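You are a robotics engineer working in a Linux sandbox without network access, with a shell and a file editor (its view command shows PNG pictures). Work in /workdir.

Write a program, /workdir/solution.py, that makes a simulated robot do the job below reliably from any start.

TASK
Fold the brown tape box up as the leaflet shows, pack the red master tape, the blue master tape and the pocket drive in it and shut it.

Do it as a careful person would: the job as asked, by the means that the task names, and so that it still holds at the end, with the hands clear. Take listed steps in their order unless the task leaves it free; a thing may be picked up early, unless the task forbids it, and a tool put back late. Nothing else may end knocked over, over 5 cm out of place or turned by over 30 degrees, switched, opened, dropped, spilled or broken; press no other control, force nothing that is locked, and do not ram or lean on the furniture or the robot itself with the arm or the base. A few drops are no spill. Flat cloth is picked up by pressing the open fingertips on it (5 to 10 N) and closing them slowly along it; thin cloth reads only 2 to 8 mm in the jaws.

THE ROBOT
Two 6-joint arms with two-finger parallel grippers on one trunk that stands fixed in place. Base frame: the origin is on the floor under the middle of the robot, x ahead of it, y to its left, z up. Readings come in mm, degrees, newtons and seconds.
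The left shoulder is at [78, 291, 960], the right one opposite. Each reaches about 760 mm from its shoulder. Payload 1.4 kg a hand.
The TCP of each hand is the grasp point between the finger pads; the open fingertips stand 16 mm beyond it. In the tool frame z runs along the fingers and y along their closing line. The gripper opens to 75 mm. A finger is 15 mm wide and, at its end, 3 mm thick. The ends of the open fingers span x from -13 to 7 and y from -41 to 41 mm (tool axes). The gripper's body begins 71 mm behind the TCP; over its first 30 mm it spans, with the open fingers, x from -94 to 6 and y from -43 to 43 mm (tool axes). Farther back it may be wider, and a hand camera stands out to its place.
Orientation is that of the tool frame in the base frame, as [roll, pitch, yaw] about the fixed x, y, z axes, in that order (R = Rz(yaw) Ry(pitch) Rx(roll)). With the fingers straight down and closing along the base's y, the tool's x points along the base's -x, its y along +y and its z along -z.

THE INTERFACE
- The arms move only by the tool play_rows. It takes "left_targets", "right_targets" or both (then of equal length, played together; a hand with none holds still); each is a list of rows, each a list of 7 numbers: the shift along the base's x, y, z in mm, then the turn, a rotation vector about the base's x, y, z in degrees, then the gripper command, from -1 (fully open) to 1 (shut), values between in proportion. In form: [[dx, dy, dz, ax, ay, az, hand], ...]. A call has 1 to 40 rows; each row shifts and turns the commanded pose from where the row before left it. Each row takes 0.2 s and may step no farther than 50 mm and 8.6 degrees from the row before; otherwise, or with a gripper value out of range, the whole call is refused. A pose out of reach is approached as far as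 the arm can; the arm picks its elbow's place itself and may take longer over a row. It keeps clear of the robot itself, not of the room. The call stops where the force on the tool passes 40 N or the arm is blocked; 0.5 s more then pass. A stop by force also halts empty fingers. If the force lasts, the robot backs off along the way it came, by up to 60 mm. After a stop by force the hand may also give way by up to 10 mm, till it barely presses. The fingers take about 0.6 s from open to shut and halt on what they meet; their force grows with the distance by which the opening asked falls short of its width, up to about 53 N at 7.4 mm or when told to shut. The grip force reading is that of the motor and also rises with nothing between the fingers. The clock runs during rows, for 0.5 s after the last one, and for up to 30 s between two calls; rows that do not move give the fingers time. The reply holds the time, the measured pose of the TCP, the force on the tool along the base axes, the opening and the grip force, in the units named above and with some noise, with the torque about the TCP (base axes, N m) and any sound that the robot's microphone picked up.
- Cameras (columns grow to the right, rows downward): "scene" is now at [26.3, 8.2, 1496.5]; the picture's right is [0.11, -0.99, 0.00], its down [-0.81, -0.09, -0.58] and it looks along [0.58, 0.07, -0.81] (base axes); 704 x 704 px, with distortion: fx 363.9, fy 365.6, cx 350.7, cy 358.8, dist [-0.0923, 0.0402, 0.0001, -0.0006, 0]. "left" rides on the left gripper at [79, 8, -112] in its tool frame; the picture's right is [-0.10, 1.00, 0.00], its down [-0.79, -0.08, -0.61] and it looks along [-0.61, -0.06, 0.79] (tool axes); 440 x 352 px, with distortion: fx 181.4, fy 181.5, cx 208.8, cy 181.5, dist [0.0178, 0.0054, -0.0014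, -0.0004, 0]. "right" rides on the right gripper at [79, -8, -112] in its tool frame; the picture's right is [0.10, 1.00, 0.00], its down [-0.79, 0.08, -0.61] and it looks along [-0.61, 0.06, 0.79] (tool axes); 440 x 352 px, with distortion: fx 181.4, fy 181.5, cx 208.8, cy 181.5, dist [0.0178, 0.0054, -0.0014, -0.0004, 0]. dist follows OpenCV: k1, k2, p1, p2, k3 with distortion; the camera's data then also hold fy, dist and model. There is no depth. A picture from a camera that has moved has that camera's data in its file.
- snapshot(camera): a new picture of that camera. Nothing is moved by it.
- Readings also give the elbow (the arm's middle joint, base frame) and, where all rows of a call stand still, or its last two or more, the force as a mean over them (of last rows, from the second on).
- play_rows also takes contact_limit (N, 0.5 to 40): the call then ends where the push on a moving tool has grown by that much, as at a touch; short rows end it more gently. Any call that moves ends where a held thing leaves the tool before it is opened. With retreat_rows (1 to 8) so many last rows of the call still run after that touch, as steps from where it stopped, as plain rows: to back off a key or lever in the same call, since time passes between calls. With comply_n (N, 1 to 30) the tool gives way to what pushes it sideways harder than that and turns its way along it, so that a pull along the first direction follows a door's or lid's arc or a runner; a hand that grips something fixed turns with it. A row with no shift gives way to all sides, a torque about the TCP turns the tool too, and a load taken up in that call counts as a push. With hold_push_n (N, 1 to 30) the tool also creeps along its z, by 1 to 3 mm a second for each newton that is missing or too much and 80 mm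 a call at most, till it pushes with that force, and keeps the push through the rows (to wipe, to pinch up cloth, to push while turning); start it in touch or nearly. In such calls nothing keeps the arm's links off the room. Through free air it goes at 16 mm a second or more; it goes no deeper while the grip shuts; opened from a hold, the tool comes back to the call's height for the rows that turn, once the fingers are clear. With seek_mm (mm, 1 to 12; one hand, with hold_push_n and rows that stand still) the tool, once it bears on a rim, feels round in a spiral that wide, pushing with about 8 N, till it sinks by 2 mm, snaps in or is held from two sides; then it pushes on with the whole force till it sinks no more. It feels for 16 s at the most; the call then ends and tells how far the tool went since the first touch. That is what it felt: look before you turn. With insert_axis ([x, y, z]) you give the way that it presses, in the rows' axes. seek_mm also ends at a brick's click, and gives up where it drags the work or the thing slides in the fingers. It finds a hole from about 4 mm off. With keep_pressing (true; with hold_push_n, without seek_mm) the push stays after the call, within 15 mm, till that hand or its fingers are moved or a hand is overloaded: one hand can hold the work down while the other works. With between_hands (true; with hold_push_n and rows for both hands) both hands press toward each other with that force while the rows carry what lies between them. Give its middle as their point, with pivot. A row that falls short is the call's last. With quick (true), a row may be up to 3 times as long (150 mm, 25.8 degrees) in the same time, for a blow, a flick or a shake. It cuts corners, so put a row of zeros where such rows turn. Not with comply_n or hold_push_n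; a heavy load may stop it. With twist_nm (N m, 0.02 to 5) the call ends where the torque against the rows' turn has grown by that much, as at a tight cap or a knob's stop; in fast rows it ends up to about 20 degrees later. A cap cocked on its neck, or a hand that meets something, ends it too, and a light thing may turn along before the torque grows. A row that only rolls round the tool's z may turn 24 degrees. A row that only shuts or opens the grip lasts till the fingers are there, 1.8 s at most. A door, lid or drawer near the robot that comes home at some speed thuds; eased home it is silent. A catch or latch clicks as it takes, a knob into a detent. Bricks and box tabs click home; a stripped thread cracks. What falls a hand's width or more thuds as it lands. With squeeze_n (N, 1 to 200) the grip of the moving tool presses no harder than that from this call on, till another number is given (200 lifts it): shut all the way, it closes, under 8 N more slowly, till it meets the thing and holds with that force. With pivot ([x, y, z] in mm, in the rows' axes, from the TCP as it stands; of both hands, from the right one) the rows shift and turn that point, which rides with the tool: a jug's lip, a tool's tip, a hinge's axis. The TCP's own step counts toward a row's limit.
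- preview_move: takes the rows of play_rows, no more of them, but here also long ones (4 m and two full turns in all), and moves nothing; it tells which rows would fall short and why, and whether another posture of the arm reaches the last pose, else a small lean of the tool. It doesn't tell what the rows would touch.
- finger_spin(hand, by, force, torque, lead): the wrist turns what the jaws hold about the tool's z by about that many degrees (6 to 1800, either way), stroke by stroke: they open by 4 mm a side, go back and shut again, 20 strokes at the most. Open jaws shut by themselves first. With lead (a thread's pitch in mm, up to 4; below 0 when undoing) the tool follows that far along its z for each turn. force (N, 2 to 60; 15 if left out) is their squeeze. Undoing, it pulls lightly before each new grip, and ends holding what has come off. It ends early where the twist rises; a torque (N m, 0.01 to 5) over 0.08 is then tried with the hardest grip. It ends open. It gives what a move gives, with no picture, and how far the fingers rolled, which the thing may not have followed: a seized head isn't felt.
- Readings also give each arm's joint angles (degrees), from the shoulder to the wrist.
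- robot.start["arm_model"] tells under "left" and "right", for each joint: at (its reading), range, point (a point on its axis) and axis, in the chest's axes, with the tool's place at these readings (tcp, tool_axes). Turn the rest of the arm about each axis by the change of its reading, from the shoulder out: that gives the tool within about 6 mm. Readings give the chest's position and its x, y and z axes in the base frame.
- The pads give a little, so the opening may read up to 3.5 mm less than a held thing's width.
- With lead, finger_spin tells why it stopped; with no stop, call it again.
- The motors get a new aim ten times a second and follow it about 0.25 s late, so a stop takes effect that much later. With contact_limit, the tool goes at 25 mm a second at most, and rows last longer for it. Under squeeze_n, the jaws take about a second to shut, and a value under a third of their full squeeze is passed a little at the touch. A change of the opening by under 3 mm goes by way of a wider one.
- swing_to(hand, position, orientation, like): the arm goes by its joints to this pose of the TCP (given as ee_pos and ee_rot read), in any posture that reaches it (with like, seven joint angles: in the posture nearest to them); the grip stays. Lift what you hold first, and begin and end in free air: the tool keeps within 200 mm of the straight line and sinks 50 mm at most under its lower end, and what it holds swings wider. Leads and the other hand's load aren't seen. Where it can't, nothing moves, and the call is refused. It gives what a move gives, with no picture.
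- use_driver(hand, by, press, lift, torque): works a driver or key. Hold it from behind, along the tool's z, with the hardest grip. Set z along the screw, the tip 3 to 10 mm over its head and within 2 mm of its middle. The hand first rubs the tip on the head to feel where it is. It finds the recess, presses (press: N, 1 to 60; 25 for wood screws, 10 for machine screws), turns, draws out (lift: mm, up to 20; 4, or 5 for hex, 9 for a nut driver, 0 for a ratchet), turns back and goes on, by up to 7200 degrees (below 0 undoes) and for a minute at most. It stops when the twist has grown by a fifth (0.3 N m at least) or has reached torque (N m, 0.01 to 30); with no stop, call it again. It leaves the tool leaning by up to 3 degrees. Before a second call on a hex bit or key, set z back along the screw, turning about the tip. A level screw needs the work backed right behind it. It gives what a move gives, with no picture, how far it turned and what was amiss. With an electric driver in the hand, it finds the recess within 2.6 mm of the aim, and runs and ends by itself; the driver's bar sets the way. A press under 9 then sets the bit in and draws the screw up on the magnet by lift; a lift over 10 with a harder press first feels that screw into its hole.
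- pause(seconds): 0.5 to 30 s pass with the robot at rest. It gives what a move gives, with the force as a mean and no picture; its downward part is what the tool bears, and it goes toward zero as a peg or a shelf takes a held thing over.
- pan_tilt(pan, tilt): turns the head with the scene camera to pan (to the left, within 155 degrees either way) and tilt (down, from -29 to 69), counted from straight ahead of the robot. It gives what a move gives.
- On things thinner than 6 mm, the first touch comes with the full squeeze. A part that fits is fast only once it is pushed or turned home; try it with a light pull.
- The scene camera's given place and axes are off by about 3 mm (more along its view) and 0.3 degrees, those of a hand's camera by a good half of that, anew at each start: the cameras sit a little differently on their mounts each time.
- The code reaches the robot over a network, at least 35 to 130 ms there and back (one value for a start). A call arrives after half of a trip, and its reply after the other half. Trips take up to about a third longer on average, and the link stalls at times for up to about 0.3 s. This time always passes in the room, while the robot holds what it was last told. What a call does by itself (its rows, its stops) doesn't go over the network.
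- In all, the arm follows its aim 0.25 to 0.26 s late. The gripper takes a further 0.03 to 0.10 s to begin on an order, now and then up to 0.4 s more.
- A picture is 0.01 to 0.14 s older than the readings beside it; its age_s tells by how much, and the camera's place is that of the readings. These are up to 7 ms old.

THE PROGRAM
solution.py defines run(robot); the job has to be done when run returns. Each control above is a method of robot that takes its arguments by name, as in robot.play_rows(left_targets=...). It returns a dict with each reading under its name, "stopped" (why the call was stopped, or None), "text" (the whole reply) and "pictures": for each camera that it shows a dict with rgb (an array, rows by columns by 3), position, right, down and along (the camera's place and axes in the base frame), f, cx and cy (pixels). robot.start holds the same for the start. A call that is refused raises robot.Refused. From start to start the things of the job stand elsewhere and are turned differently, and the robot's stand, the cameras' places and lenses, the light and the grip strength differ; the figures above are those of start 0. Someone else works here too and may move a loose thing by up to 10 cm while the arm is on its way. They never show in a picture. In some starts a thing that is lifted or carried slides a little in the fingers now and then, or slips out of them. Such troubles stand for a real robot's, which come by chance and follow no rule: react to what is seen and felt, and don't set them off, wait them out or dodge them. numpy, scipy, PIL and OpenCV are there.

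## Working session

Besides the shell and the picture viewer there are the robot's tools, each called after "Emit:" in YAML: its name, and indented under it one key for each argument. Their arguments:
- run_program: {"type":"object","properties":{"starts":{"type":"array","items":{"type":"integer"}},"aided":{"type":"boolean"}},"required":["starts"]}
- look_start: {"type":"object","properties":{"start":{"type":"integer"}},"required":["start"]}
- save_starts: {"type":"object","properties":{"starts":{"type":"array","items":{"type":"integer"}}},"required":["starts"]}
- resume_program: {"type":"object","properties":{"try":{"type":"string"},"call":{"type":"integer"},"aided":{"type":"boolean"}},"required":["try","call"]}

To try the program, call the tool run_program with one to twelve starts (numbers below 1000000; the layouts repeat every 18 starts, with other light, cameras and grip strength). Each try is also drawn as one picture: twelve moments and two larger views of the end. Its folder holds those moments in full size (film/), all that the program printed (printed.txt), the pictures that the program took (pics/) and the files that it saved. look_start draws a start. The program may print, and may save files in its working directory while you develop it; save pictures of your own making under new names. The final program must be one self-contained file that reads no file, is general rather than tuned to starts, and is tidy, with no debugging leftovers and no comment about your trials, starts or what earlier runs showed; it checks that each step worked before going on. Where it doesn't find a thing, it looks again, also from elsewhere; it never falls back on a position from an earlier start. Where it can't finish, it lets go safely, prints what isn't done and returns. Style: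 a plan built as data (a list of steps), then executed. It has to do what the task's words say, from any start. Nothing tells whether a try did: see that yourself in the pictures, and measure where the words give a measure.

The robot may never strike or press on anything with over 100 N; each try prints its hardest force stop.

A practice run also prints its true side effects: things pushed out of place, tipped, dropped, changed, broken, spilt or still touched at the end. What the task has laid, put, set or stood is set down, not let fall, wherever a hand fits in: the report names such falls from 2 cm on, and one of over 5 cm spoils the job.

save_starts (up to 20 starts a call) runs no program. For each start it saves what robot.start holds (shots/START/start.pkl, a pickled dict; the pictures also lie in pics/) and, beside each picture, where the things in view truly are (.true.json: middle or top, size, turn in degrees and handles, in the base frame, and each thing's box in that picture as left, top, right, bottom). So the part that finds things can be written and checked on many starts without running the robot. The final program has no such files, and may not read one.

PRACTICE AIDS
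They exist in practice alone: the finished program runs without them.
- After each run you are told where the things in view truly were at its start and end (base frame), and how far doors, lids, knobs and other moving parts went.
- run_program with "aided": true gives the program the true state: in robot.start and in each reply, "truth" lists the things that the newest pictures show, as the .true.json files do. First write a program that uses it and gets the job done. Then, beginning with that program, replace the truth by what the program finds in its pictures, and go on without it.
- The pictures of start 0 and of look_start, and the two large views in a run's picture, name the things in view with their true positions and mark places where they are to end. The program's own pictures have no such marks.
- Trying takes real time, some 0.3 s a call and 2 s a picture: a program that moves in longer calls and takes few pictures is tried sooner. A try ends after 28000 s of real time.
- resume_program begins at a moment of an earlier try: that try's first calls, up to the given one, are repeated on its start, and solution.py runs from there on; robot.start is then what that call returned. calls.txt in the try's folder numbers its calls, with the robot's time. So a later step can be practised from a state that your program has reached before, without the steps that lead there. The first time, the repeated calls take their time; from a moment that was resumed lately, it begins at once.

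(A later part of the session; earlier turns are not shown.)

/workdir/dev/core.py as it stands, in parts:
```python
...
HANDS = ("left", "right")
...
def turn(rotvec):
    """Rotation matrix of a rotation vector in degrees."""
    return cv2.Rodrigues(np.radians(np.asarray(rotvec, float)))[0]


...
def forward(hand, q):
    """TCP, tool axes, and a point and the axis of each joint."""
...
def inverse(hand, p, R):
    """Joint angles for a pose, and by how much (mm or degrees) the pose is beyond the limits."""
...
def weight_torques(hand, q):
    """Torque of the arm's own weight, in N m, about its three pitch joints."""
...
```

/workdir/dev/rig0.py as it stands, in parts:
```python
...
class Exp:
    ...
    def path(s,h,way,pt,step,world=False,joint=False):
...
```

View /workdir/start0/pics/000_scene.png

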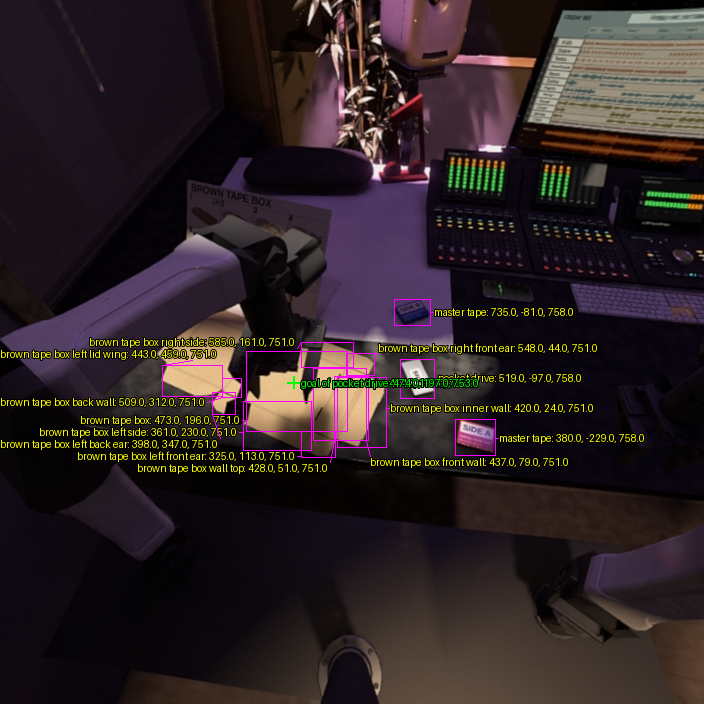

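```bash
cd /workdir; cat dev/cam.py dev/flatfit.py dev/ba.py dev/hv.py; ls pics; python3 -c "
import json
d=json.load(open('shots/14/pics/000_scene.true.json')) if __import__('os').path.exists('shots/14/pics/000_scene.true.json') else None
print(json.dumps(d)[:3000])
"; ls shots/14 shots/14/pics runs/024
```

```text
import json, numpy as np, cv2
def loadpic(f):
    f=f.replace('.png','')
    d=json.load(open(f+'.json')); d={k:(np.array(v) if isinstance(v,list) else v) for k,v in d.items()}
    d['rgb']=cv2.imread(f+'.png')[:,:,::-1].copy(); return d
def campose(d):
    u,_,vt=np.linalg.svd(np.stack([d['right'],d['down'],d['along']],1)); return np.array(d['position'],float),u@vt
def proj(d,P,pose=None):
    t,R=pose or campose(d); c=(np.asarray(P,float)-t)@R
    z=np.maximum(c[...,2],1e-3); x=c[...,0]/z;y=c[...,1]/z;k1,k2,p1,p2,k3=d['dist'];r=np.minimum(x*x+y*y,4)
    g=1+k1*r+k2*r*r+k3*r**3
    return np.stack([d['f']*(x*g+2*p1*x*y+p2*(r+2*x*x))+d['cx'],d['fy']*(y*g+p1*(r+2*y*y)+2*p2*x*y)+d['cy']],-1)
def loadrun(run):
    import glob,pickle
    run=glob.glob(f'/workdir/runs/{run:03d}_*')[0] if isinstance(run,int) else run
    L=pickle.load(open(run+'/log.pkl','rb')); fs=sorted(f for f in glob.glob(run+'/pics/*.png')); snaps=[i for i,l in enumerate(L) if l[0]=='snapshot']
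    fs=fs[len(fs)-len(snaps):]; out=[]
    for i,f in zip(snaps,fs):
        j=i
        while L[j][0]=='snapshot': j-=1
        out.append(dict(i=i,file=f,cam=L[i][1]['camera'],state=L[j][2],truth=L[i][2].get('truth')))
    return L,out
from cam import *; from kin import *; import pickle,glob
exec(open('model.py').read())
from scipy.ndimage import map_coordinates
np.set_printoptions(suppress=True,precision=2,linewidth=200)
def gripmask(d,h,w):
    sg=1 if h=='left' else -1
    t=np.array([79,7.8*sg,-112.]);al=unit([-.61,-.06*sg,.79]);r=unit([-.1*sg,1,0]);r=unit(r-al*(r@al));Rc=np.stack([r,np.cross(al,r),al],1)
    m=np.zeros(d['rgb'].shape[:2],'uint8')
    parts=[[(x,y,z) for x in(-94,8) for y in(-47,47) for z in(-71,-108)],[(x,y,z) for x in(-70,-10) for y in(-32,32) for z in(-100,-160)]]
    for s in(1,-1):
        parts.append([(x,s*(w/2+y),z) for x,ys,z in((7,(-1,4),17),(-8,(-1,4),17),(8,(-1,13),-30),(8,(-1,25),-75),(-75,(-1,25),-75),(-25,(-1,10),-10)) for y in ys])
    for p in parts: cv2.fillConvexPoly(m,cv2.convexHull(proj(d,np.array(p,float),(t,Rc)).round().astype('int32')),1)
    return cv2.dilate(m,np.ones((5,5),'uint8'))
def outline(step=5):
    S=[];N=[];I=[]
    for n,(par,pv,ax,o) in PANELS.items():
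        for k,(a,b) in enumerate(zip(o,np.roll(o,-1,0))):
            L=np.linalg.norm(b-a);t=(b-a)/L;nr=np.array([t[1],-t[0],0])
            for u in np.arange(2.5,L-2,step):
                p=a+t*u
                if any(cv2.pointPolygonTest(q[3][:,:2].astype('float32'),tuple((p+nr*e)[:2]),False)>=0 for q in PANELS.values() for e in(1,6)): continue
                S.append(p);N.append(nr);I.append((n,k))
    return np.array(S),np.array(N),I
S,N,I=outline()
def feat(d):
    a=d['rgb'].astype('float32'); return cv2.GaussianBlur(np.maximum(a[...,0]*1.0-a[...,2]*.3,0)**.8,(0,0),.7)
def fit(d,Rb,tb,mask,pose=None,ranges=(22,14,8,5,3,2,2)):
    t,R=pose or campose(d);t0,R0=t,R;F=feat(d);P=S@Rb.T+tb;Nw=N@Rb.T;H,W=F.shape
    for rg in ranges:
        uv=proj(d,P,(t,R));tg=proj(d,P+np.cross([0,0,1],Nw),(t,R))-uv;nn=np.stack([tg[:,1],-tg[:,0]],1);nn/=np.linalg.norm(nn,axis=1)[:,None]+1e-9
        nn*=np.sign(((proj(d,P+Nw,(t,R))-uv)*nn).sum(1))[:,None]
        ok=(uv[:,0]>3)&(uv[:,0]<W-4)&(uv[:,1]>3)&(uv[:,1]<H-4)&(((P-t)@R)[:,2]>20)
        ok[ok]&=mask[uv[ok,1].astype(int),uv[ok,0].astype(int)]==0
        s=np.arange(-rg-1,rg+1.01,.5);Q=uv[:,None]+nn[:,None]*s[None,:,None]
        v=map_coordinates(F,[Q[...,1],Q[...,0]],order=1,mode='nearest');mk=map_coordinates(mask,[Q[...,1],Q[...,0]],order=0,mode='nearest')
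        g=(v[:,:-2]-v[:,2:])*(mk[:,1:-1]==0);k=g[:,1:-1].argmax(1)+1;i=np.arange(len(k))
        a,b,c=g[i,k-1],g[i,k],g[i,k+1];off=s[1:-1][k]+.5*np.clip(.5*(a-c)/np.minimum(a-2*b+c,-1e-6),-1,1)
        ok&=b>2.5; tgt=uv+nn*off[:,None]
        for it in range(6):
            def res(x): return ((proj(d,P[ok],(t+x[:3],rv(x[3:]/200)@R))-tgt[ok])*nn[ok]).sum(1)
            r0=res(np.zeros(6));J=np.stack([(res(e*.01)-r0)/.01 for e in np.eye(6)],1)
            w=1/(1+(r0/max(.5,rg/4))**2)**2*.2;pr=np.r_[t-t0,200*logR(R@R0.T)]
            Hs=J.T@(J*w[:,None])*(1 if rg<6 else .05)*10+np.eye(6)/100
            x=-np.linalg.solve(Hs,J.T@(w*r0)*(1 if rg<6 else .05)*10+pr/100);t=t+x[:3];R=rv(x[3:]/200)@R
    return t,R,ok,r0,tgt,np.linalg.inv(Hs),nn
def draw(d,pose,Rb,tb,mask):
    im=cv2.resize(((d['rgb']/255.)**.7*255).astype('uint8'),None,fx=2,fy=2,interpolation=cv2.INTER_CUBIC)
    for u in proj(d,S@Rb.T+tb,pose): 
        if abs(u).max()<2000: cv2.circle(im,tuple((u*2+.5).round().astype(int)),1,(0,0,255),-1)
    cs,_=cv2.findContours(cv2.resize(mask,None,fx=2,fy=2),cv2.RETR_LIST,cv2.CHAIN_APPROX_NONE);cv2.drawContours(im,cs,-1,(0,255,0),1)
    return im[::-1,::-1]
if __name__=='__main__':
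    L,sn=loadrun(4);out=[];ims=[]
    Rb=rz(7.1);tb=np.array([331,69,753.])
    for z in sn:
        if z['cam']!='scene':
            o=z['state'];i=z['i'];h=z['cam'];d=loadpic(z['file']);m=gripmask(d,h,o[h+'_grip_width'])
            t,R,ok,r,tgt,C,nn=fit(d,Rb,tb,m);t0,R0=campose(d);p=np.array(o[h+'_ee_pos']);dR=R@R0.T
            pt=t+dR@(p-t0)
            print(i,h[0],ok.sum(),'%.2f'%np.median(abs(r)),'dp',pt-p,'dR',np.degrees(logR(dR)),'sd %.1f'%np.sqrt(np.trace(C[:3,:3])),np.array(o[h+'_joint angles'])[[0,1,3,4,5,6]].round().astype(int))
            ims.append(cv2.resize(draw(d,(t,R),Rb,tb,m),None,fx=.66,fy=.66,interpolation=cv2.INTER_AREA))
    ims=ims[:3]+ims[20:23]
    cv2.imwrite('../pics/a.png',np.vstack([np.hstack(ims[i:i+3]) for i in (0,3)])[:,:,::-1])
from flatfit import *
from scipy.optimize import least_squares
import sys
run=int(sys.argv[1]) if len(sys.argv)>1 else 4
L,sn=loadrun(run);st=L[0][2]
b=[t for t in st['truth'] if t['name']=='brown tape box'][0]
Rb=rz(7.1);tb=np.array([331,69,753.])
def grav(ch,q):
    t,R,P,A=ch.fk(q,True)
    com=[(P[1]+P[2])/2,(P[2]+P[3])/2,P[4],t+R@[-40,0,-100]];m=[1.2,.9,.7,.9];first=[1,2,3,5]
    return np.array([sum(A[j]@np.cross(c-P[j],[0,0,-9.81e-3*mm]) for c,mm,f in zip(com,m,first) if f>=j) for j in range(6)])
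allres=[]
for h in('left','right'):
    ch=Chain(st['arm_model'][h],np.array(st['chest position']));V=[]
    for z in sn:
        if z['cam']!=h: continue
        o=z['state'];d=loadpic(z['file']);q=np.array(o[h+'_joint angles'])[[0,1,3,4,5,6]]
        j=z['i']-1;k=j-1
        while L[k][0]=='snapshot':k-=1
        qp=np.array(L[k][2][h+'_joint angles'])[[0,1,3,4,5,6]]
        V.append(dict(d=d,q=q,m=gripmask(d,h,o[h+'_grip_width']),g=grav(ch,q),dir=np.sign(q-qp),p=np.array(o[h+'_ee_pos']),R=rpy(o[h+'_ee_rot']),pose=None))
    print('fk check',np.max([np.linalg.norm(ch.fk(v['q'])[0]-v['p']) for v in V]))
    def pose(v,x):
        dq=x[:6]+x[6:12]*v['g']+x[12:18]*np.tanh(v['g']/.05)+x[18:24]*v['dir']
        p0,R0=ch.fk(v['q']);p1,R1=ch.fk(v['q']+dq);dR=R1@R0.T;t,R=campose(v['d'])
        return p1+dR@(t-p0)+R@x[24:27]+x[30:33],rv([0,0,x[33]/57.3])@dR@R@rv(np.radians(x[27:30])),p1-p0+x[30:33],dR
    for rep in range(2):
        for v in V:
            t,R,ok,r,tgt,C,nn=fit(v['d'],Rb,tb,v['m'],v['pose'],(22,14,8,5,3,2,2) if rep==0 else (4,3,2,2)); v.update(t=t,Rf=R,H=np.linalg.cholesky(np.linalg.inv(C)).T,ok=ok,r=r,nn=nn)
        for name,sd in (('offsets',[3]*6+[1e-4]*18),('+sag',[3]*6+[1]*6+[1e-4]*12),('+play',[3]*6+[1]*12+[1e-4]*6),('+dir',[3]*6+[1]*18)):
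            sd=np.array(sd+[1]*3+[.2]*3+[20]*3+[.2])
            def f(x):
                o=[x/sd]
                for v in V:
                    t,R,_,_=pose(v,x);o.append(v['H']@np.r_[t-v['t'],200*logR(R@v['Rf'].T)]/3)
                return np.concatenate(o)
            s=least_squares(f,np.zeros(34),loss='soft_l1',x_scale=sd)
            if rep:
                e=[]
                for v in V:
                    t,R,dp,dR=pose(v,s.x);t0,R0=campose(v['d']);loc=R0.T@(v['p']-t0);e.append(t+R@loc-v['t']-v['Rf']@loc)
                print(h,name,'cost %.0f'%s.cost,'tip rms',np.sqrt(np.mean(np.square(e),0)),'\n   off',s.x[:6],'sag',s.x[6:12],'\n   play',s.x[12:18],'dir',s.x[18:24],'\n   cam',s.x[24:30],'base',s.x[30:])
        for v in V: v['pose']=pose(v,s.x)[:2]
    print('g range',np.min([v['g'] for v in V],0),np.max([v['g'] for v in V],0))
    for v in V:
        P=S@Rb.T+tb;sc=((proj(v['d'],P+N@Rb.T,(v['t'],v['Rf']))-proj(v['d'],P,(v['t'],v['Rf'])))*v['nn']).sum(1)
        for i,r in zip(np.where(v['ok'])[0],v['r']):
            if sc[i]>.45: allres.append((i,-r/sc[i]))
import collections;E=collections.defaultdict(list)
for i,r in allres:E[I[i]].append(r)
print(' '.join('%s%d:%.1f(%d)'%(k[0],k[1],np.median(v),len(v)) for k,v in sorted(E.items())))
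import sys,numpy as np
from PIL import Image
# hv.py out cols scale gamma files...
out,cols,sc,gm=sys.argv[1],int(sys.argv[2]),float(sys.argv[3]),float(sys.argv[4]); ims=[]
for f in sys.argv[5:]:
    i=Image.open(f).convert('RGB')
    if i.width==440: i=i.rotate(180)
    ims.append(Image.fromarray(((np.array(i)/255.)**gm*255).astype('uint8')))
w=int(max(i.width for i in ims)*sc);h=int(max(i.height for i in ims)*sc)
W=Image.new('RGB',(w*cols,h*((len(ims)+cols-1)//cols)))
for k,i in enumerate(ims): W.paste(i.resize((int(i.width*sc),int(i.height*sc)),Image.LANCZOS),((k%cols)*w,(k//cols)*h))
W.save(out)
a.png
b.png
m0.png
m1.png
{"time_s": 0.0, "things": [{"name": "brown tape box", "centre": [331.0, 69.0, 751.0], "size": [183.0, 193.0, 3.0], "yaw": 7.0, "tilt": 0, "foot_top_z": [750.0, 753.0], "box": [253, 343, 345, 427]}, {"name": "master tape", "centre": [359.0, -167.0, 760.0], "size": [80.0, 58.0, 16.0], "yaw": -66.0, "tilt": 2, "foot_top_z": [750.0, 769.0], "box": [367, 336, 405, 370]}, {"name": "brown tape box inside", "top": [331.0, 70.0, 753.0], "size": [156.0, 156.0], "yaw": 7.0}, {"name": "master tape", "centre": [283.0, -289.0, 758.0], "size": [80.0, 58.0, 16.0], "yaw": 136.0, "tilt": 0, "foot_top_z": [750.0, 766.0], "box": [422, 353, 457, 391]}, {"name": "pocket drive", "centre": [508.0, -250.0, 760.0], "size": [96.0, 50.0, 16.0], "yaw": 91.0, "tilt": 2, "foot_top_z": [750.0, 769.0], "box": [383, 291, 421, 313]}, {"name": "brown tape box left side", "centre": [215.0, 54.0, 751.0], "moves": "turns", "axis": [-0.12, 0.99, 0.0], "pivot": [241.0, 57.0, 751.0], "now": -0.0, "shut_open": [90.0, 0.0], "box": [268, 402, 350, 443]}, {"name": "brown tape box front wall", "centre": [347.0, -53.0, 751.0], "moves": "turns", "axis": [-0.99, -0.12, 0.0], "pivot": [343.0, -27.0,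 751.0], "now": -0.0, "shut_open": [90.0, 0.0], "box": [326, 334, 365, 402]}, {"name": "brown tape box left front ear", "centre": [231.0, -68.0, 751.0], "handles": [[244.0, -89.0, 752.0]], "moves": "turns", "axis": [-0.99, -0.12, 0.0], "pivot": [226.0, -39.0, 751.0], "now": -0.0, "shut_open": [90.0, 0.0], "box": [344, 397, 372, 422]}, {"name": "brown tape box back wall", "centre": [316.0, 190.0, 751.0], "moves": "turns", "axis": [0.99, 0.12, 0.0], "pivot": [319.0, 164.0, 751.0], "now": 0.0, "shut_open": [90.0, 0.0], "box": [234, 360, 267, 433]}, {"name": "brown tape box left back ear", "centre": [200.0, 175.0, 751.0], "handles": [[208.0, 198.0, 751.0]], "moves": "turns", "axis": [0.99, 0.12, 0.0], "pivot": [203.0, 146.0, 751.0], "now": 0.0, "shut_open": [90.0, 0.0], "box": [245, 427, 272, 447]}, {"name": "brown tape box wall top", "centre": [350.0, -81.0, 751.0], "moves": "turns", "axis": [-0.99, -0.12, 0.0], "pivot": [350.0, -78.0, 751.0], "now": -0.0, "shut_open": [90.0, 0.0], "box": [343, 335, 366, 395]}, {"name": "brown tape box right side", "centre": [448.0, 83.0, 751.0], "moves": "turns", "axis": [0.12, -0.99, 0.0], "pivot": [422.0, 80.0, 751.0], "now": -0.0, "shut_open": [90.0, 0.0], "box": [254, 329, 310, 359]}, {"name": "brown tape box inner wall", "centre": [354.0, -110.0, 751.0], "handles": [[356.0, -127.0, 751.0]], "moves": "turns", "axis": [-0.99, -0.12, 0.0], "pivot": [351.0, -85.0, 751.0], "now": 0.0, "shut_open": [90.0, 0.0], "box": [345, 330, 385, 394]}, {"name": "brown tape box right front ear", "centre": [463.0, -38.0, 751.0], "handles": [[461.0, -61.0, 752.0]], "moves": "turns", "axis": [-0.99, -0.12, 0.0], "pivot": [460.0, -9.0, 751.0], "now": -0.0, "shut_open": [90.0, 0.0], "box": [322, 321, 344, 338]}, {"name": "brown tape box right back ear", "centre":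 [432.0, 204.0, 751.0], "ha
shots/14:
pics
start.pkl

shots/14/pics:
000_left.json
000_left.png
000_left.true.json
000_right.json
000_right.png
000_right.true.json
000_scene.json
000_scene.png
000_scene.true.jsonls: cannot access 'runs/024': No such file or directory
```

View /workdir/pics/b.png

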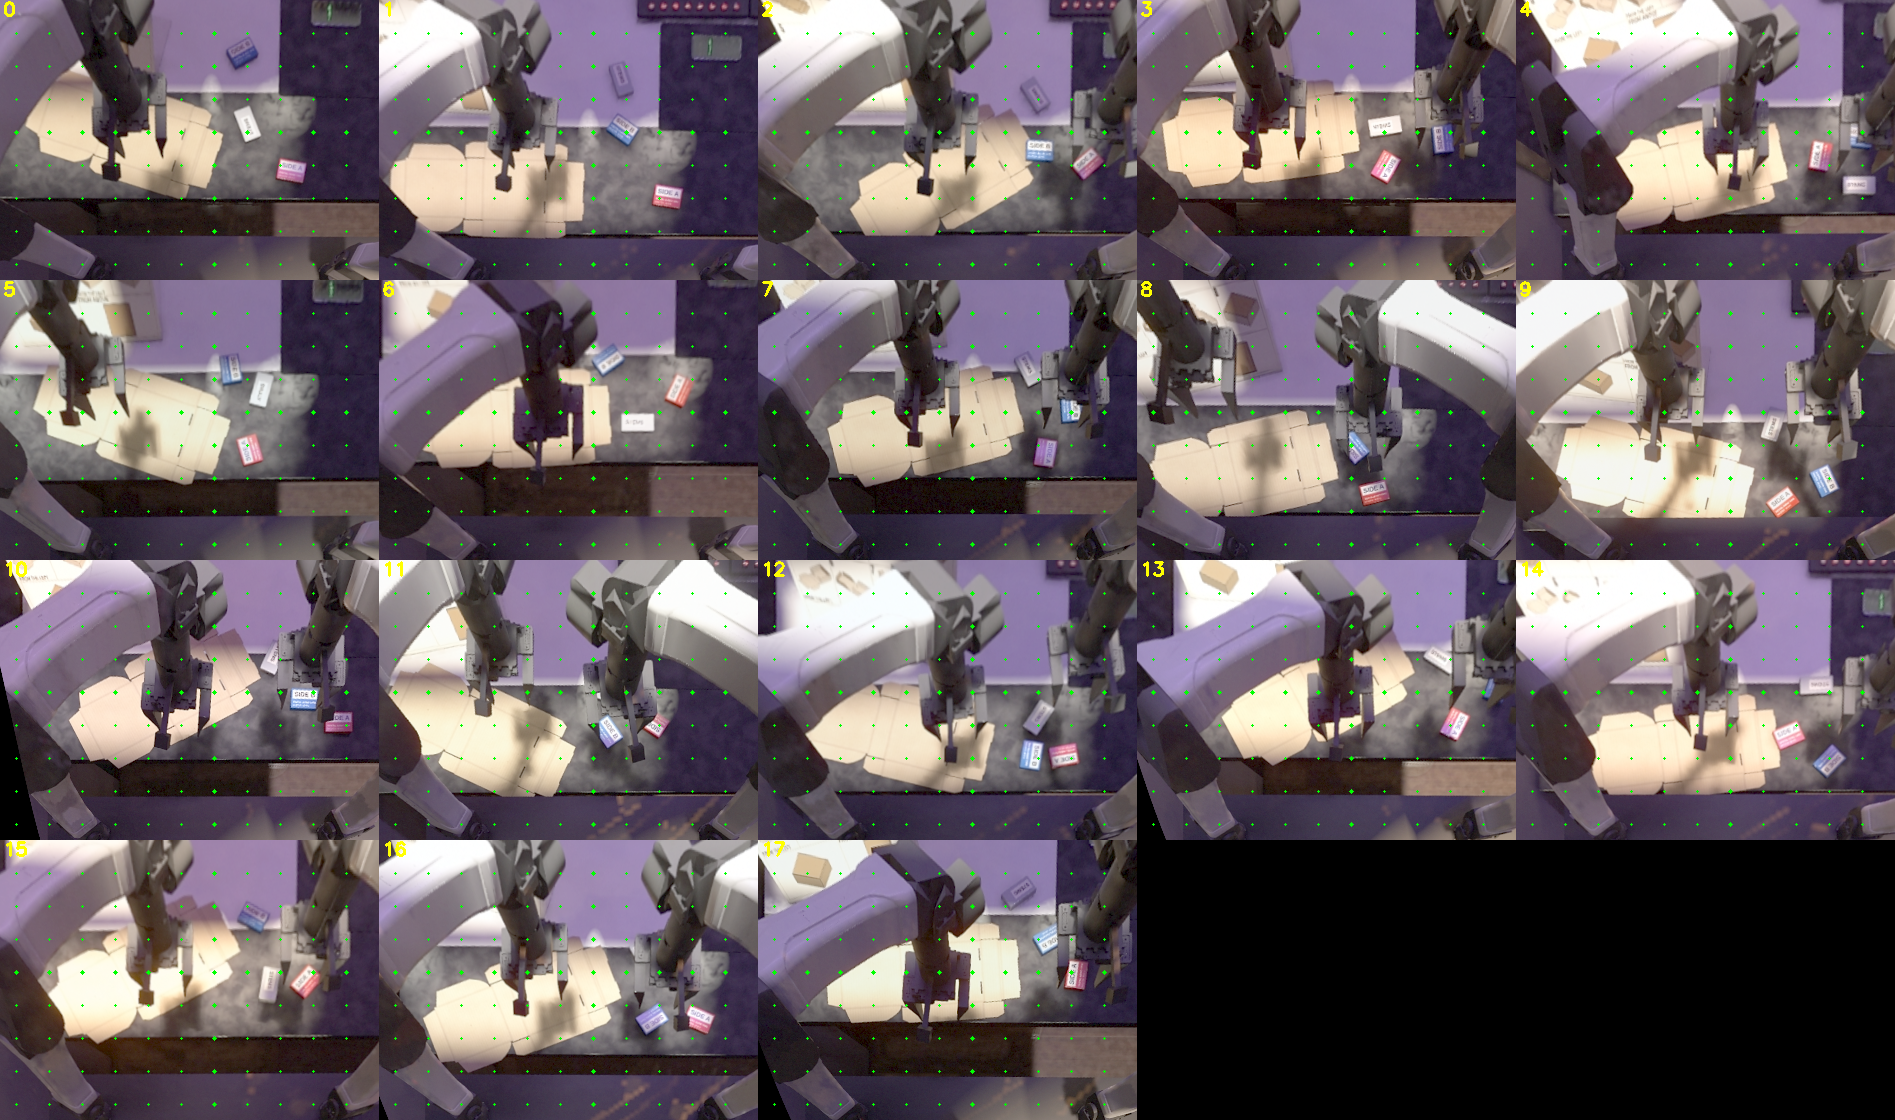

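```bash
cd /workdir/dev; ls ../runs | tail -3; cat > t.py <<'E'
from core import *
import pickle,glob
np.set_printoptions(suppress=True,precision=2,linewidth=200)
def Q(o,h): return np.array(o[h+'_joint angles'])[[0,1,3,4,5,6]]
L=pickle.load(open(glob.glob('../runs/004*')[0]+'/log.pkl','rb'))
for h in HANDS:
    o=L[0][2];q=Q(o,h);p,R=forward(h,q)[:2];prev=q;D=[]
    for n,k,o in L[1:]:
        if n=='play_rows':
            if h+'_targets' in k:
                for r in k[h+'_targets']: p=p+r[:3];R=turn(r[3:6])@R
                qc=inverse(h,p,R)[0];qm=Q(o,h)
                if o['stopped']: print('stopped')
                D.append((qc,qm,qc-prev,weight_torques(h,qm),forward(h,qm)[0]-p));prev=qc
    for d in D[:22]: print(h[0],'err',d[1]-d[0],'dir',d[2].round().astype(int),'g',d[3],'dp',d[4].round(1))
E
python3 t.py; cat ../runs/024*/log.txt | head -30
```

```text
022_start14
023_start14
024_start14
l err [ 0.05 -0.56  0.6  -0.4   0.62  0.25] dir [-65 -26  21   6   0 -65] g [ 4.23  5.04 -0.02] dp [-1.5  1.  -0.5]
l err [-0.18 -0.25  0.44 -0.68 -0.24 -0.48] dir [ 71  47 -24 -15  19  85] g [ 9.86  4.57 -0.23] dp [ 0.8 -0.  -0.4]
l err [ 0.25  0.23 -0.17  0.26  0.4   0.16] dir [-12 -10  22 -29 -20 -36] g [8.81 4.65 0.25] dp [-0.8 -0.  -1. ]
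l err [-0.4   0.53 -0.58 -0.08 -0.31 -0.05] dir [ 25  -9   5  33  26 -11] g [ 6.99  3.97 -0.61] dp [ 1.7 -1.8 -1.3]
l err [ 0.2  -0.41  0.08  0.38  0.78 -0.27] dir [-67  14  -2  -9 -63   6] g [ 8.05  3.41 -0.64] dp [-1.9  0.8  0.8]
l err [-0.37 -0.15  0.15 -0.31 -0.07  0.29] dir [ 17  10 -34  20  11  -6] g [10.13  4.35 -0.57] dp [1.7 1.5 0.1]
l err [-0.14  0.89 -1.26  1.07  0.61 -0.21] dir [-17 -27  47 -34  -1 -27] g [ 6.78  4.06 -0.2 ] dp [ 2.1  2.4 -0.1]
l err [-0.27  0.26 -0.07  0.1  -0.16  0.53] dir [ 34 -16   7  -2  36  -7] g [5.22 4.73 0.12] dp [-0.4  0.6 -0.9]
l err [ 0.24  0.16 -0.54  0.39  0.48 -0.27] dir [-31  36 -25  16 -35  81] g [ 8.58  3.5  -0.63] dp [ 0.5 -0.1  0.1]
l err [-0.64 -0.18  0.89 -1.06 -0.51 -0.5 ] dir [ 24   7 -21   6   5  36] g [10.07  4.29 -0.39] dp [ 1.9  2.7 -1.5]
l err [ 0.63  0.53 -0.37  0.04 -0.16  0.78] dir [ -15  -21   38  -12    5 -150] g [ 6.86  3.38 -0.58] dp [-0.1 -3.4 -0.9]
l err [ 0.15 -0.28  0.18 -0.12 -0.26  0.81] dir [ 20   3 -22   8  19  -2] g [ 8.35  4.56 -0.23] dp [-1.4 -1.5  0.7]
l err [-0.3   1.17 -0.79  0.29 -0.17 -0.43] dir [ -6 -14  28 -22  -7 125] g [6.4  4.27 0.01] dp [ 1.8  0.5 -2.6]
l err [-0.11  0.11 -0.19  0.17  0.27  0.28] dir [ 23  16 -27  15  -5 -74] g [ 8.64  4.61 -0.11] dp [1.  0.6 0.1]
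l err [-0.03  0.62 -0.15 -0.09 -0.01 -0.46] dir [ -4  -7  18 -30  -4  42] g [7.91 4.75 0.46] dp [ 0.2  0.4 -3.2]
l err [-0.05  0.5  -0.09 -0.37 -0.65 -0.19] dir [ -4 -16  11   0   5  61] g [6.17 5.22 0.68] dp [-0.1 -1.7 -1.2]
l err [-0.23  0.47 -0.25  0.33  0.04  0.73] dir [  -2   40  -42   55   15 -143] g [ 9.55  3.68 -0.93] dp [-0.5  1.4 -0.8]
l err [-0.43  0.93 -0.32 -0.04 -0.39 -0.34] dir [  0 -18  17 -34 -13 109] g [8.68 4.73 0.1 ] dp [ 1.5  1.2 -4.1]
l err [ 0.18  0.15 -0.05 -0.07 -0.07  0.31] dir [ -8  14  -8  24  13 -85] g [ 9.09  3.62 -0.79] dp [-0.5 -1.2 -0.8]
l err [-0.75  0.75 -0.48  0.22 -0.22 -0.87] dir [ 11 -34  38 -46 -15  51] g [5.99 4.65 0.43] dp [ 3.2  2.4 -1.7]
l err [ 0.   -0.23  0.22 -0.13  0.47 -0.6 ] dir [-23  23 -24  21 -16  59] g [ 8.4   4.14 -0.12] dp [-0.6  1.3 -0.3]
l err [-0.25  0.44 -0.   -0.4  -0.08  0.05] dir [ -34  -37    1   32   26 -111] g [ 4.36  5.03 -0.03] dp [ 1.6  1.2 -1.7]
r err [ 0.18 -0.45  1.03 -0.47  0.42 -0.02] dir [-24  -4  -5   9   0 -23] g [ 4.23  5.03 -0.04] dp [-2.4  0.2 -2.5]
r err [-0.34 -0.49  0.31  0.29 -0.51 -0.49] dir [ 82  23   9 -43  14 126] g [7.18 4.8  0.33] dp [-0.6 -2.6  1.2]
r err [-0.25 -0.23 -0.43  0.27  0.03 -0.28] dir [-25  -3  16 -17 -34 -45] g [6.24 4.27 0.43] dp [3.  0.4 2.6]
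r err [ 0.12  0.71 -0.69  0.68 -0.49 -0.41] dir [-1 -4  1 -1  8  4] g [6.03 4.47 0.52] dp [-1.2  1.4 -0.9]
r err [-0.19 -0.22  0.23 -0.08 -0.33  0.03] dir [ 10  24 -42  23  14 -92] g [9.66 5.13 0.39] dp [-0.1 -0.7  0.5]
r err [-0.15 -0.37  0.76 -0.32 -0.09 -0.34] dir [20  1 -9 21 12 26] g [ 9.57  4.91 -0.03] dp [ 0.1 -2.4 -0.6]
r err [ 0.2  -0.45  0.41 -0.17  0.27  0.26] dir [ -6  17 -17  -4 -22 -12] g [11.38  5.01  0.08] dp [-1.   0.1  1.7]
r err [ 0.07  0.58 -0.12 -0.27  0.17 -0.36] dir [-10  -2   4   7  -1  58] g [10.95  4.66 -0.21] dp [ 0.2 -0.  -4. ]
r err [-0.06  0.81 -0.41  0.31 -0.4  -0.35] dir [ 12  -8  11 -28   6  39] g [10.88  5.33  0.53] dp [-0.9 -0.6 -4.8]
r err [ 0.17 -0.34  0.62 -0.15 -0.05  0.27] dir [-26  11 -19  36  -9 -11] g [11.12  4.68 -0.3 ] dp [-2.2  0.2  0.3]
r err [-0.22  0.4   0.11 -0.05 -0.29  0.42] dir [ 14  -6   5  -4  18 -26] g [10.8   4.82 -0.17] dp [-0.  -0.9 -3.1]
r err [ 0.21  0.81 -0.63  0.22  0.26 -0.64] dir [ -9 -33  53 -35 -23  15] g [6.81 4.68 0.28] dp [ 0.6  0.9 -2.3]
r err [ 0.39  0.11 -0.64  0.46 -0.41 -0.19] dir [-2  3  2 -6 11  6] g [6.99 4.52 0.32] dp [-1.   3.5  2.2]
r err [ 0.18 -0.5   0.27 -0.09  0.17 -0.2 ] dir [-27   6  -9  12 -37  -8] g [7.52 4.36 0.04] dp [-1.3  0.4  1.2]
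r err [-0.1   0.24 -0.04  0.08 -0.2   0.13] dir [ 27  24 -42  26  39 -93] g [10.68  4.71 -0.21] dp [-0.5 -0.5 -1.4]
r err [ 0.26  0.8  -0.59  0.18 -0.27  0.22] dir [ 17 -11   4   6   8   7] g [ 9.74  4.81 -0.21] dp [-1.5  2.5 -2.8]
r err [ 0.3  -0.85  1.92 -1.8   0.28 -0.02] dir [ -6  25 -32   7  -4  12] g [11.95  4.9  -0.17] dp [-0.4  1.8 -2. ]
r err [ 0.17  0.92 -0.67  0.51 -0.15  0.3 ] dir [ -2  -8  20 -14   7 -46] g [11.39  4.81 -0.14] dp [-2.   0.6 -4.2]
r err [-0.04  0.45 -0.2   0.16 -0.16 -0.03] dir [ 27 -17  30 -27  12  34] g [9.76 4.85 0.28] dp [-0.3 -0.4 -2.5]
r err [ 0.32  0.25 -0.03 -0.13  0.26 -0.18] dir [-20 -24  28 -17 -35 116] g [6.92 5.08 0.68] dp [-1.4  0.7 -1.7]
r err [-0.1  -0.1   0.16 -0.1  -0.26  0.31] dir [  6  29 -50  39  11 -76] g [10.5   5.16  0.14] dp [-0.2  0.   0.2]
r err [ 0.18 -1.15  1.13  0.03 -0.28  0.08] dir [-79 -47  35  18   7 -33] g [ 4.13  5.03 -0.03] dp [-4.5  3.1 -0.5]
#9 in [65.8 -4.7] out [108.3   1.9] w 43.0 g 0.0 F [ 2 26] box[1 0 1]/7/0 
#10 in [71.5 -5.1] out [146.2  -8.1] w 74.8 g 0.0 F [ 0 26] box[1 0 1]/7/0 
#11 STOP stopped in row 2 (left hand): the force on the tool passed its limit at 40 N (the readings are from after the stop); the commanded pose is now the measured one []
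#12 in [67.2 -5.6] out [134.1   7.1] w 68.1 g 7.8 F [ 5 29] box[2 0 1]/7/0 rs=20
#13 in [75.3 -5.6] out [148.4  -8.3] w 73.1 g 0.1 F [ 1 27] box[2 0 1]/7/0 rs=3
#15 in [66.6 -8. ] out [116.3  24.6] w 59.4 g 7.3 F [ 4 28] box[2 0 1]/7/0 rs=53
#16 in [78.3 -5.9] out [151.9  -7.3] w 73.6 g 0.1 F [ 1 28] box[2 0 1]/7/0 rs=22
#18 in [69.9 -7.7] out [115.   15.5] w 50.7 g 6.9 F [ 6 26] box[1 0 1]/7/0 rs=64
#19 in [71.3 -8.6] out [113.7  14. ] w 48.1 g 7.9 F [ 6 27] box[0 0 1]/7/0 rs=64
#20 in [71.2 -8.5] out [113.5  14.1] w 48.0 g 6.9 F [ 6 26] box[0 0 1]/7/0 rs=64
#21 in [71.1 -8.6] out [113.4  14.1] w 48.0 g 6.9 F [ 6 27] box[0 0 1]/7/0 rs=64
#23 in [83.  -6.2] out [157.5  -6.6] w 74.5 g 0.0 F [ 0 28] box[-1  0  1]/7/0 rs=34
#23 hold
#27 in [75.6 -7.3] out [77.4 -6.4] w 2.0 g 52.1 F [ 3 28] box[-3 -1  1]/7/0 rs=118
#28 box[-3 -1  1]/7/0 rs=119
#29 in [84.6 -6.1] out [159.6  -5.4] w 75.0 g 0.1 F [ 1 27] box[-3 -1  1]/7/0 rs=70
#29 flat
#31 in [37.6 -1.1] out [70.1 20.1] w 38.8 g 0.0 F [ 2 23] box[-6  0  1]/7/0 rs=118
#32 in [41.4 -1.2] out [76.  10.9] w 36.7 g 2.3 F [-1 22] box[-6  0  1]/7/0 rs=117
#33 in [46. -2.] out [83.1  2.5] w 37.4 g 7.5 F [ 1 22] box[-6  0  1]/7/0 rs=102
#36 in [64.2  3.9] out [133.9  31.3] w 74.9 g 0.0 F [-1  1] box[-2  0  1]/7/0 rs=70
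#38 STOP stopped in row 2 (left hand): the force on the tool passed its limit at 40 N (the readings are from after the stop); the commanded pose is now the measured one []
#38 in [44.8  5.1] out [107.   33.5] w 68.4 g 0.3 F [1 2] box[-9  0  1]/7/0 rs=72
#39 in [49.3 -1.6] out [82.5 10.5] w 35.4 g 0.0 F [ 4 18] box[-30  -2   1]/8/0 rs=76
#40 in [46.7 -8. ] out [82.1 -4.5] w 35.5 g 0.0 F [ 3 27] box[-30  -2   1]/8/0 rs=70
#42 in [60.   3.7] out [130.6  29.3] w 75.1 g 0.1 F [-1  1] box[-31  -1   1]/9/0 rs=70
#44 in [28.6 -1.2] out [62.  18.4] w 38.7 g 0.1 F [ 0 26] box[-28  -2   1]/9/0 rs=105
#45 in [31.  -1.7] out [65.   8.2] w 35.4 g 0.0 F [ 1 24] box[-28  -2   1]/9/0 rs=98
#46 in [28.3 -7.4] out [63.8 -6.2] w 35.6 g 0.1 F [ 3 28] box[-28  -2   1]/9/0 rs=85
#48 in [58.8  3.8] out [128.9  29.3] w 74.6 g 0.2 F [-1  0] box[-24  -2   1]/9/0 rs=70
```

```bash
cd /workdir; cat > solution.py <<'E'
import time, os
def run(robot):
    t=time.time()
    for i in range(6):
        robot.play_rows(left_targets=[[0,0,1 if i%2 else -1,0,0,0,-1]]*40)
    print(t, time.time(), os.getcwd(), os.path.exists('/workdir/dev/core.py'))
E
python3 - <<'E'
import json
for s in range(18):
    d=json.load(open(f'/workdir/shots/{s}/pics/000_scene.true.json'))['things']
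    b=[t for t in d if t['name']=='brown tape box']
    print(s,[(t['name'][0],*map(int,t['centre']),int(t['yaw']),t['tilt'],int(((t['centre'][0]-60)**2+(t['centre'][1]+300)**2)**.5)) for t in d if t['name'] in('master tape','pocket drive')])
E
```

```text
0 [('m', 380, -229, 758, -100, 0, 327), ('m', 735, -81, 758, -60, 0, 709), ('p', 519, -97, 758, 22, 0, 501)]
1 [('m', 309, -217, 758, -99, 0, 262), ('m', 509, -84, 758, -125, 0, 498), ('p', 659, -80, 758, -162, 0, 638)]
2 [('m', 401, -340, 758, -48, 0, 343), ('m', 438, -197, 761, -91, 4, 391), ('p', 609, -185, 758, 33, 0, 560)]
3 [('m', 390, -104, 758, 150, 0, 383), ('m', 473, -275, 758, 6, 0, 413), ('p', 512, -102, 758, -81, 0, 493)]
4 [('m', 416, -272, 758, -10, 0, 357), ('m', 473, -385, 758, -96, 0, 421), ('p', 329, -387, 758, -90, 0, 282)]
5 [('m', 380, -98, 758, 16, 0, 378), ('m', 622, -43, 758, -172, 0, 617), ('p', 559, -134, 758, -16, 0, 525)]
6 [('m', 557, -254, 758, -25, 0, 499), ('m', 648, -42, 758, 125, 0, 642), ('p', 460, -130, 758, -90, 0, 434)]
7 [('m', 368, -218, 758, 171, 0, 318), ('m', 503, -296, 758, -176, 0, 443), ('p', 621, -168, 758, -153, 0, 576)]
8 [('m', 255, -68, 758, -76, 0, 303), ('m', 389, -7, 758, 40, 0, 440), ('p', 542, -41, 758, 97, 0, 547)]
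9 [('m', 229, -148, 758, -53, 0, 227), ('m', 291, -273, 758, -155, 0, 232), ('p', 460, -122, 758, -17, 0, 437)]
10 [('m', 407, -374, 758, -90, 0, 354), ('m', 476, -271, 758, -92, 0, 417), ('p', 603, -180, 758, 155, 0, 556)]
11 [('m', 404, -179, 758, 56, 0, 364), ('m', 376, -44, 758, -145, 0, 406), ('p', 517, -44, 758, 165, 0, 523)]
12 [('m', 302, -277, 758, 100, 0, 243), ('m', 303, -181, 758, 171, 0, 270), ('p', 416, -202, 758, 146, 0, 369)]
13 [('m', 396, -310, 758, 153, 0, 336), ('m', 507, -436, 758, 161, 0, 467), ('p', 591, -269, 758, -122, 0, 531)]
14 [('m', 359, -167, 760, -66, 2, 327), ('m', 283, -289, 758, 136, 0, 223), ('p', 508, -250, 760, 91, 2, 450)]
15 [('m', 456, -270, 758, -42, 0, 397), ('m', 650, -115, 758, -119, 0, 618), ('p', 450, -161, 758, 171, 0, 414)]
16 [('m', 351, -312, 758, -113, 0, 291), ('m', 351, -173, 758, 123, 0, 317), ('p', 569, -156, 758, -60, 0, 528)]
17 [('m', 485, -302, 758, -7, 0, 425), ('m', 592, -222, 758, 120, 0, 537), ('p', 731, -131, 758, 126, 0, 691)]
```

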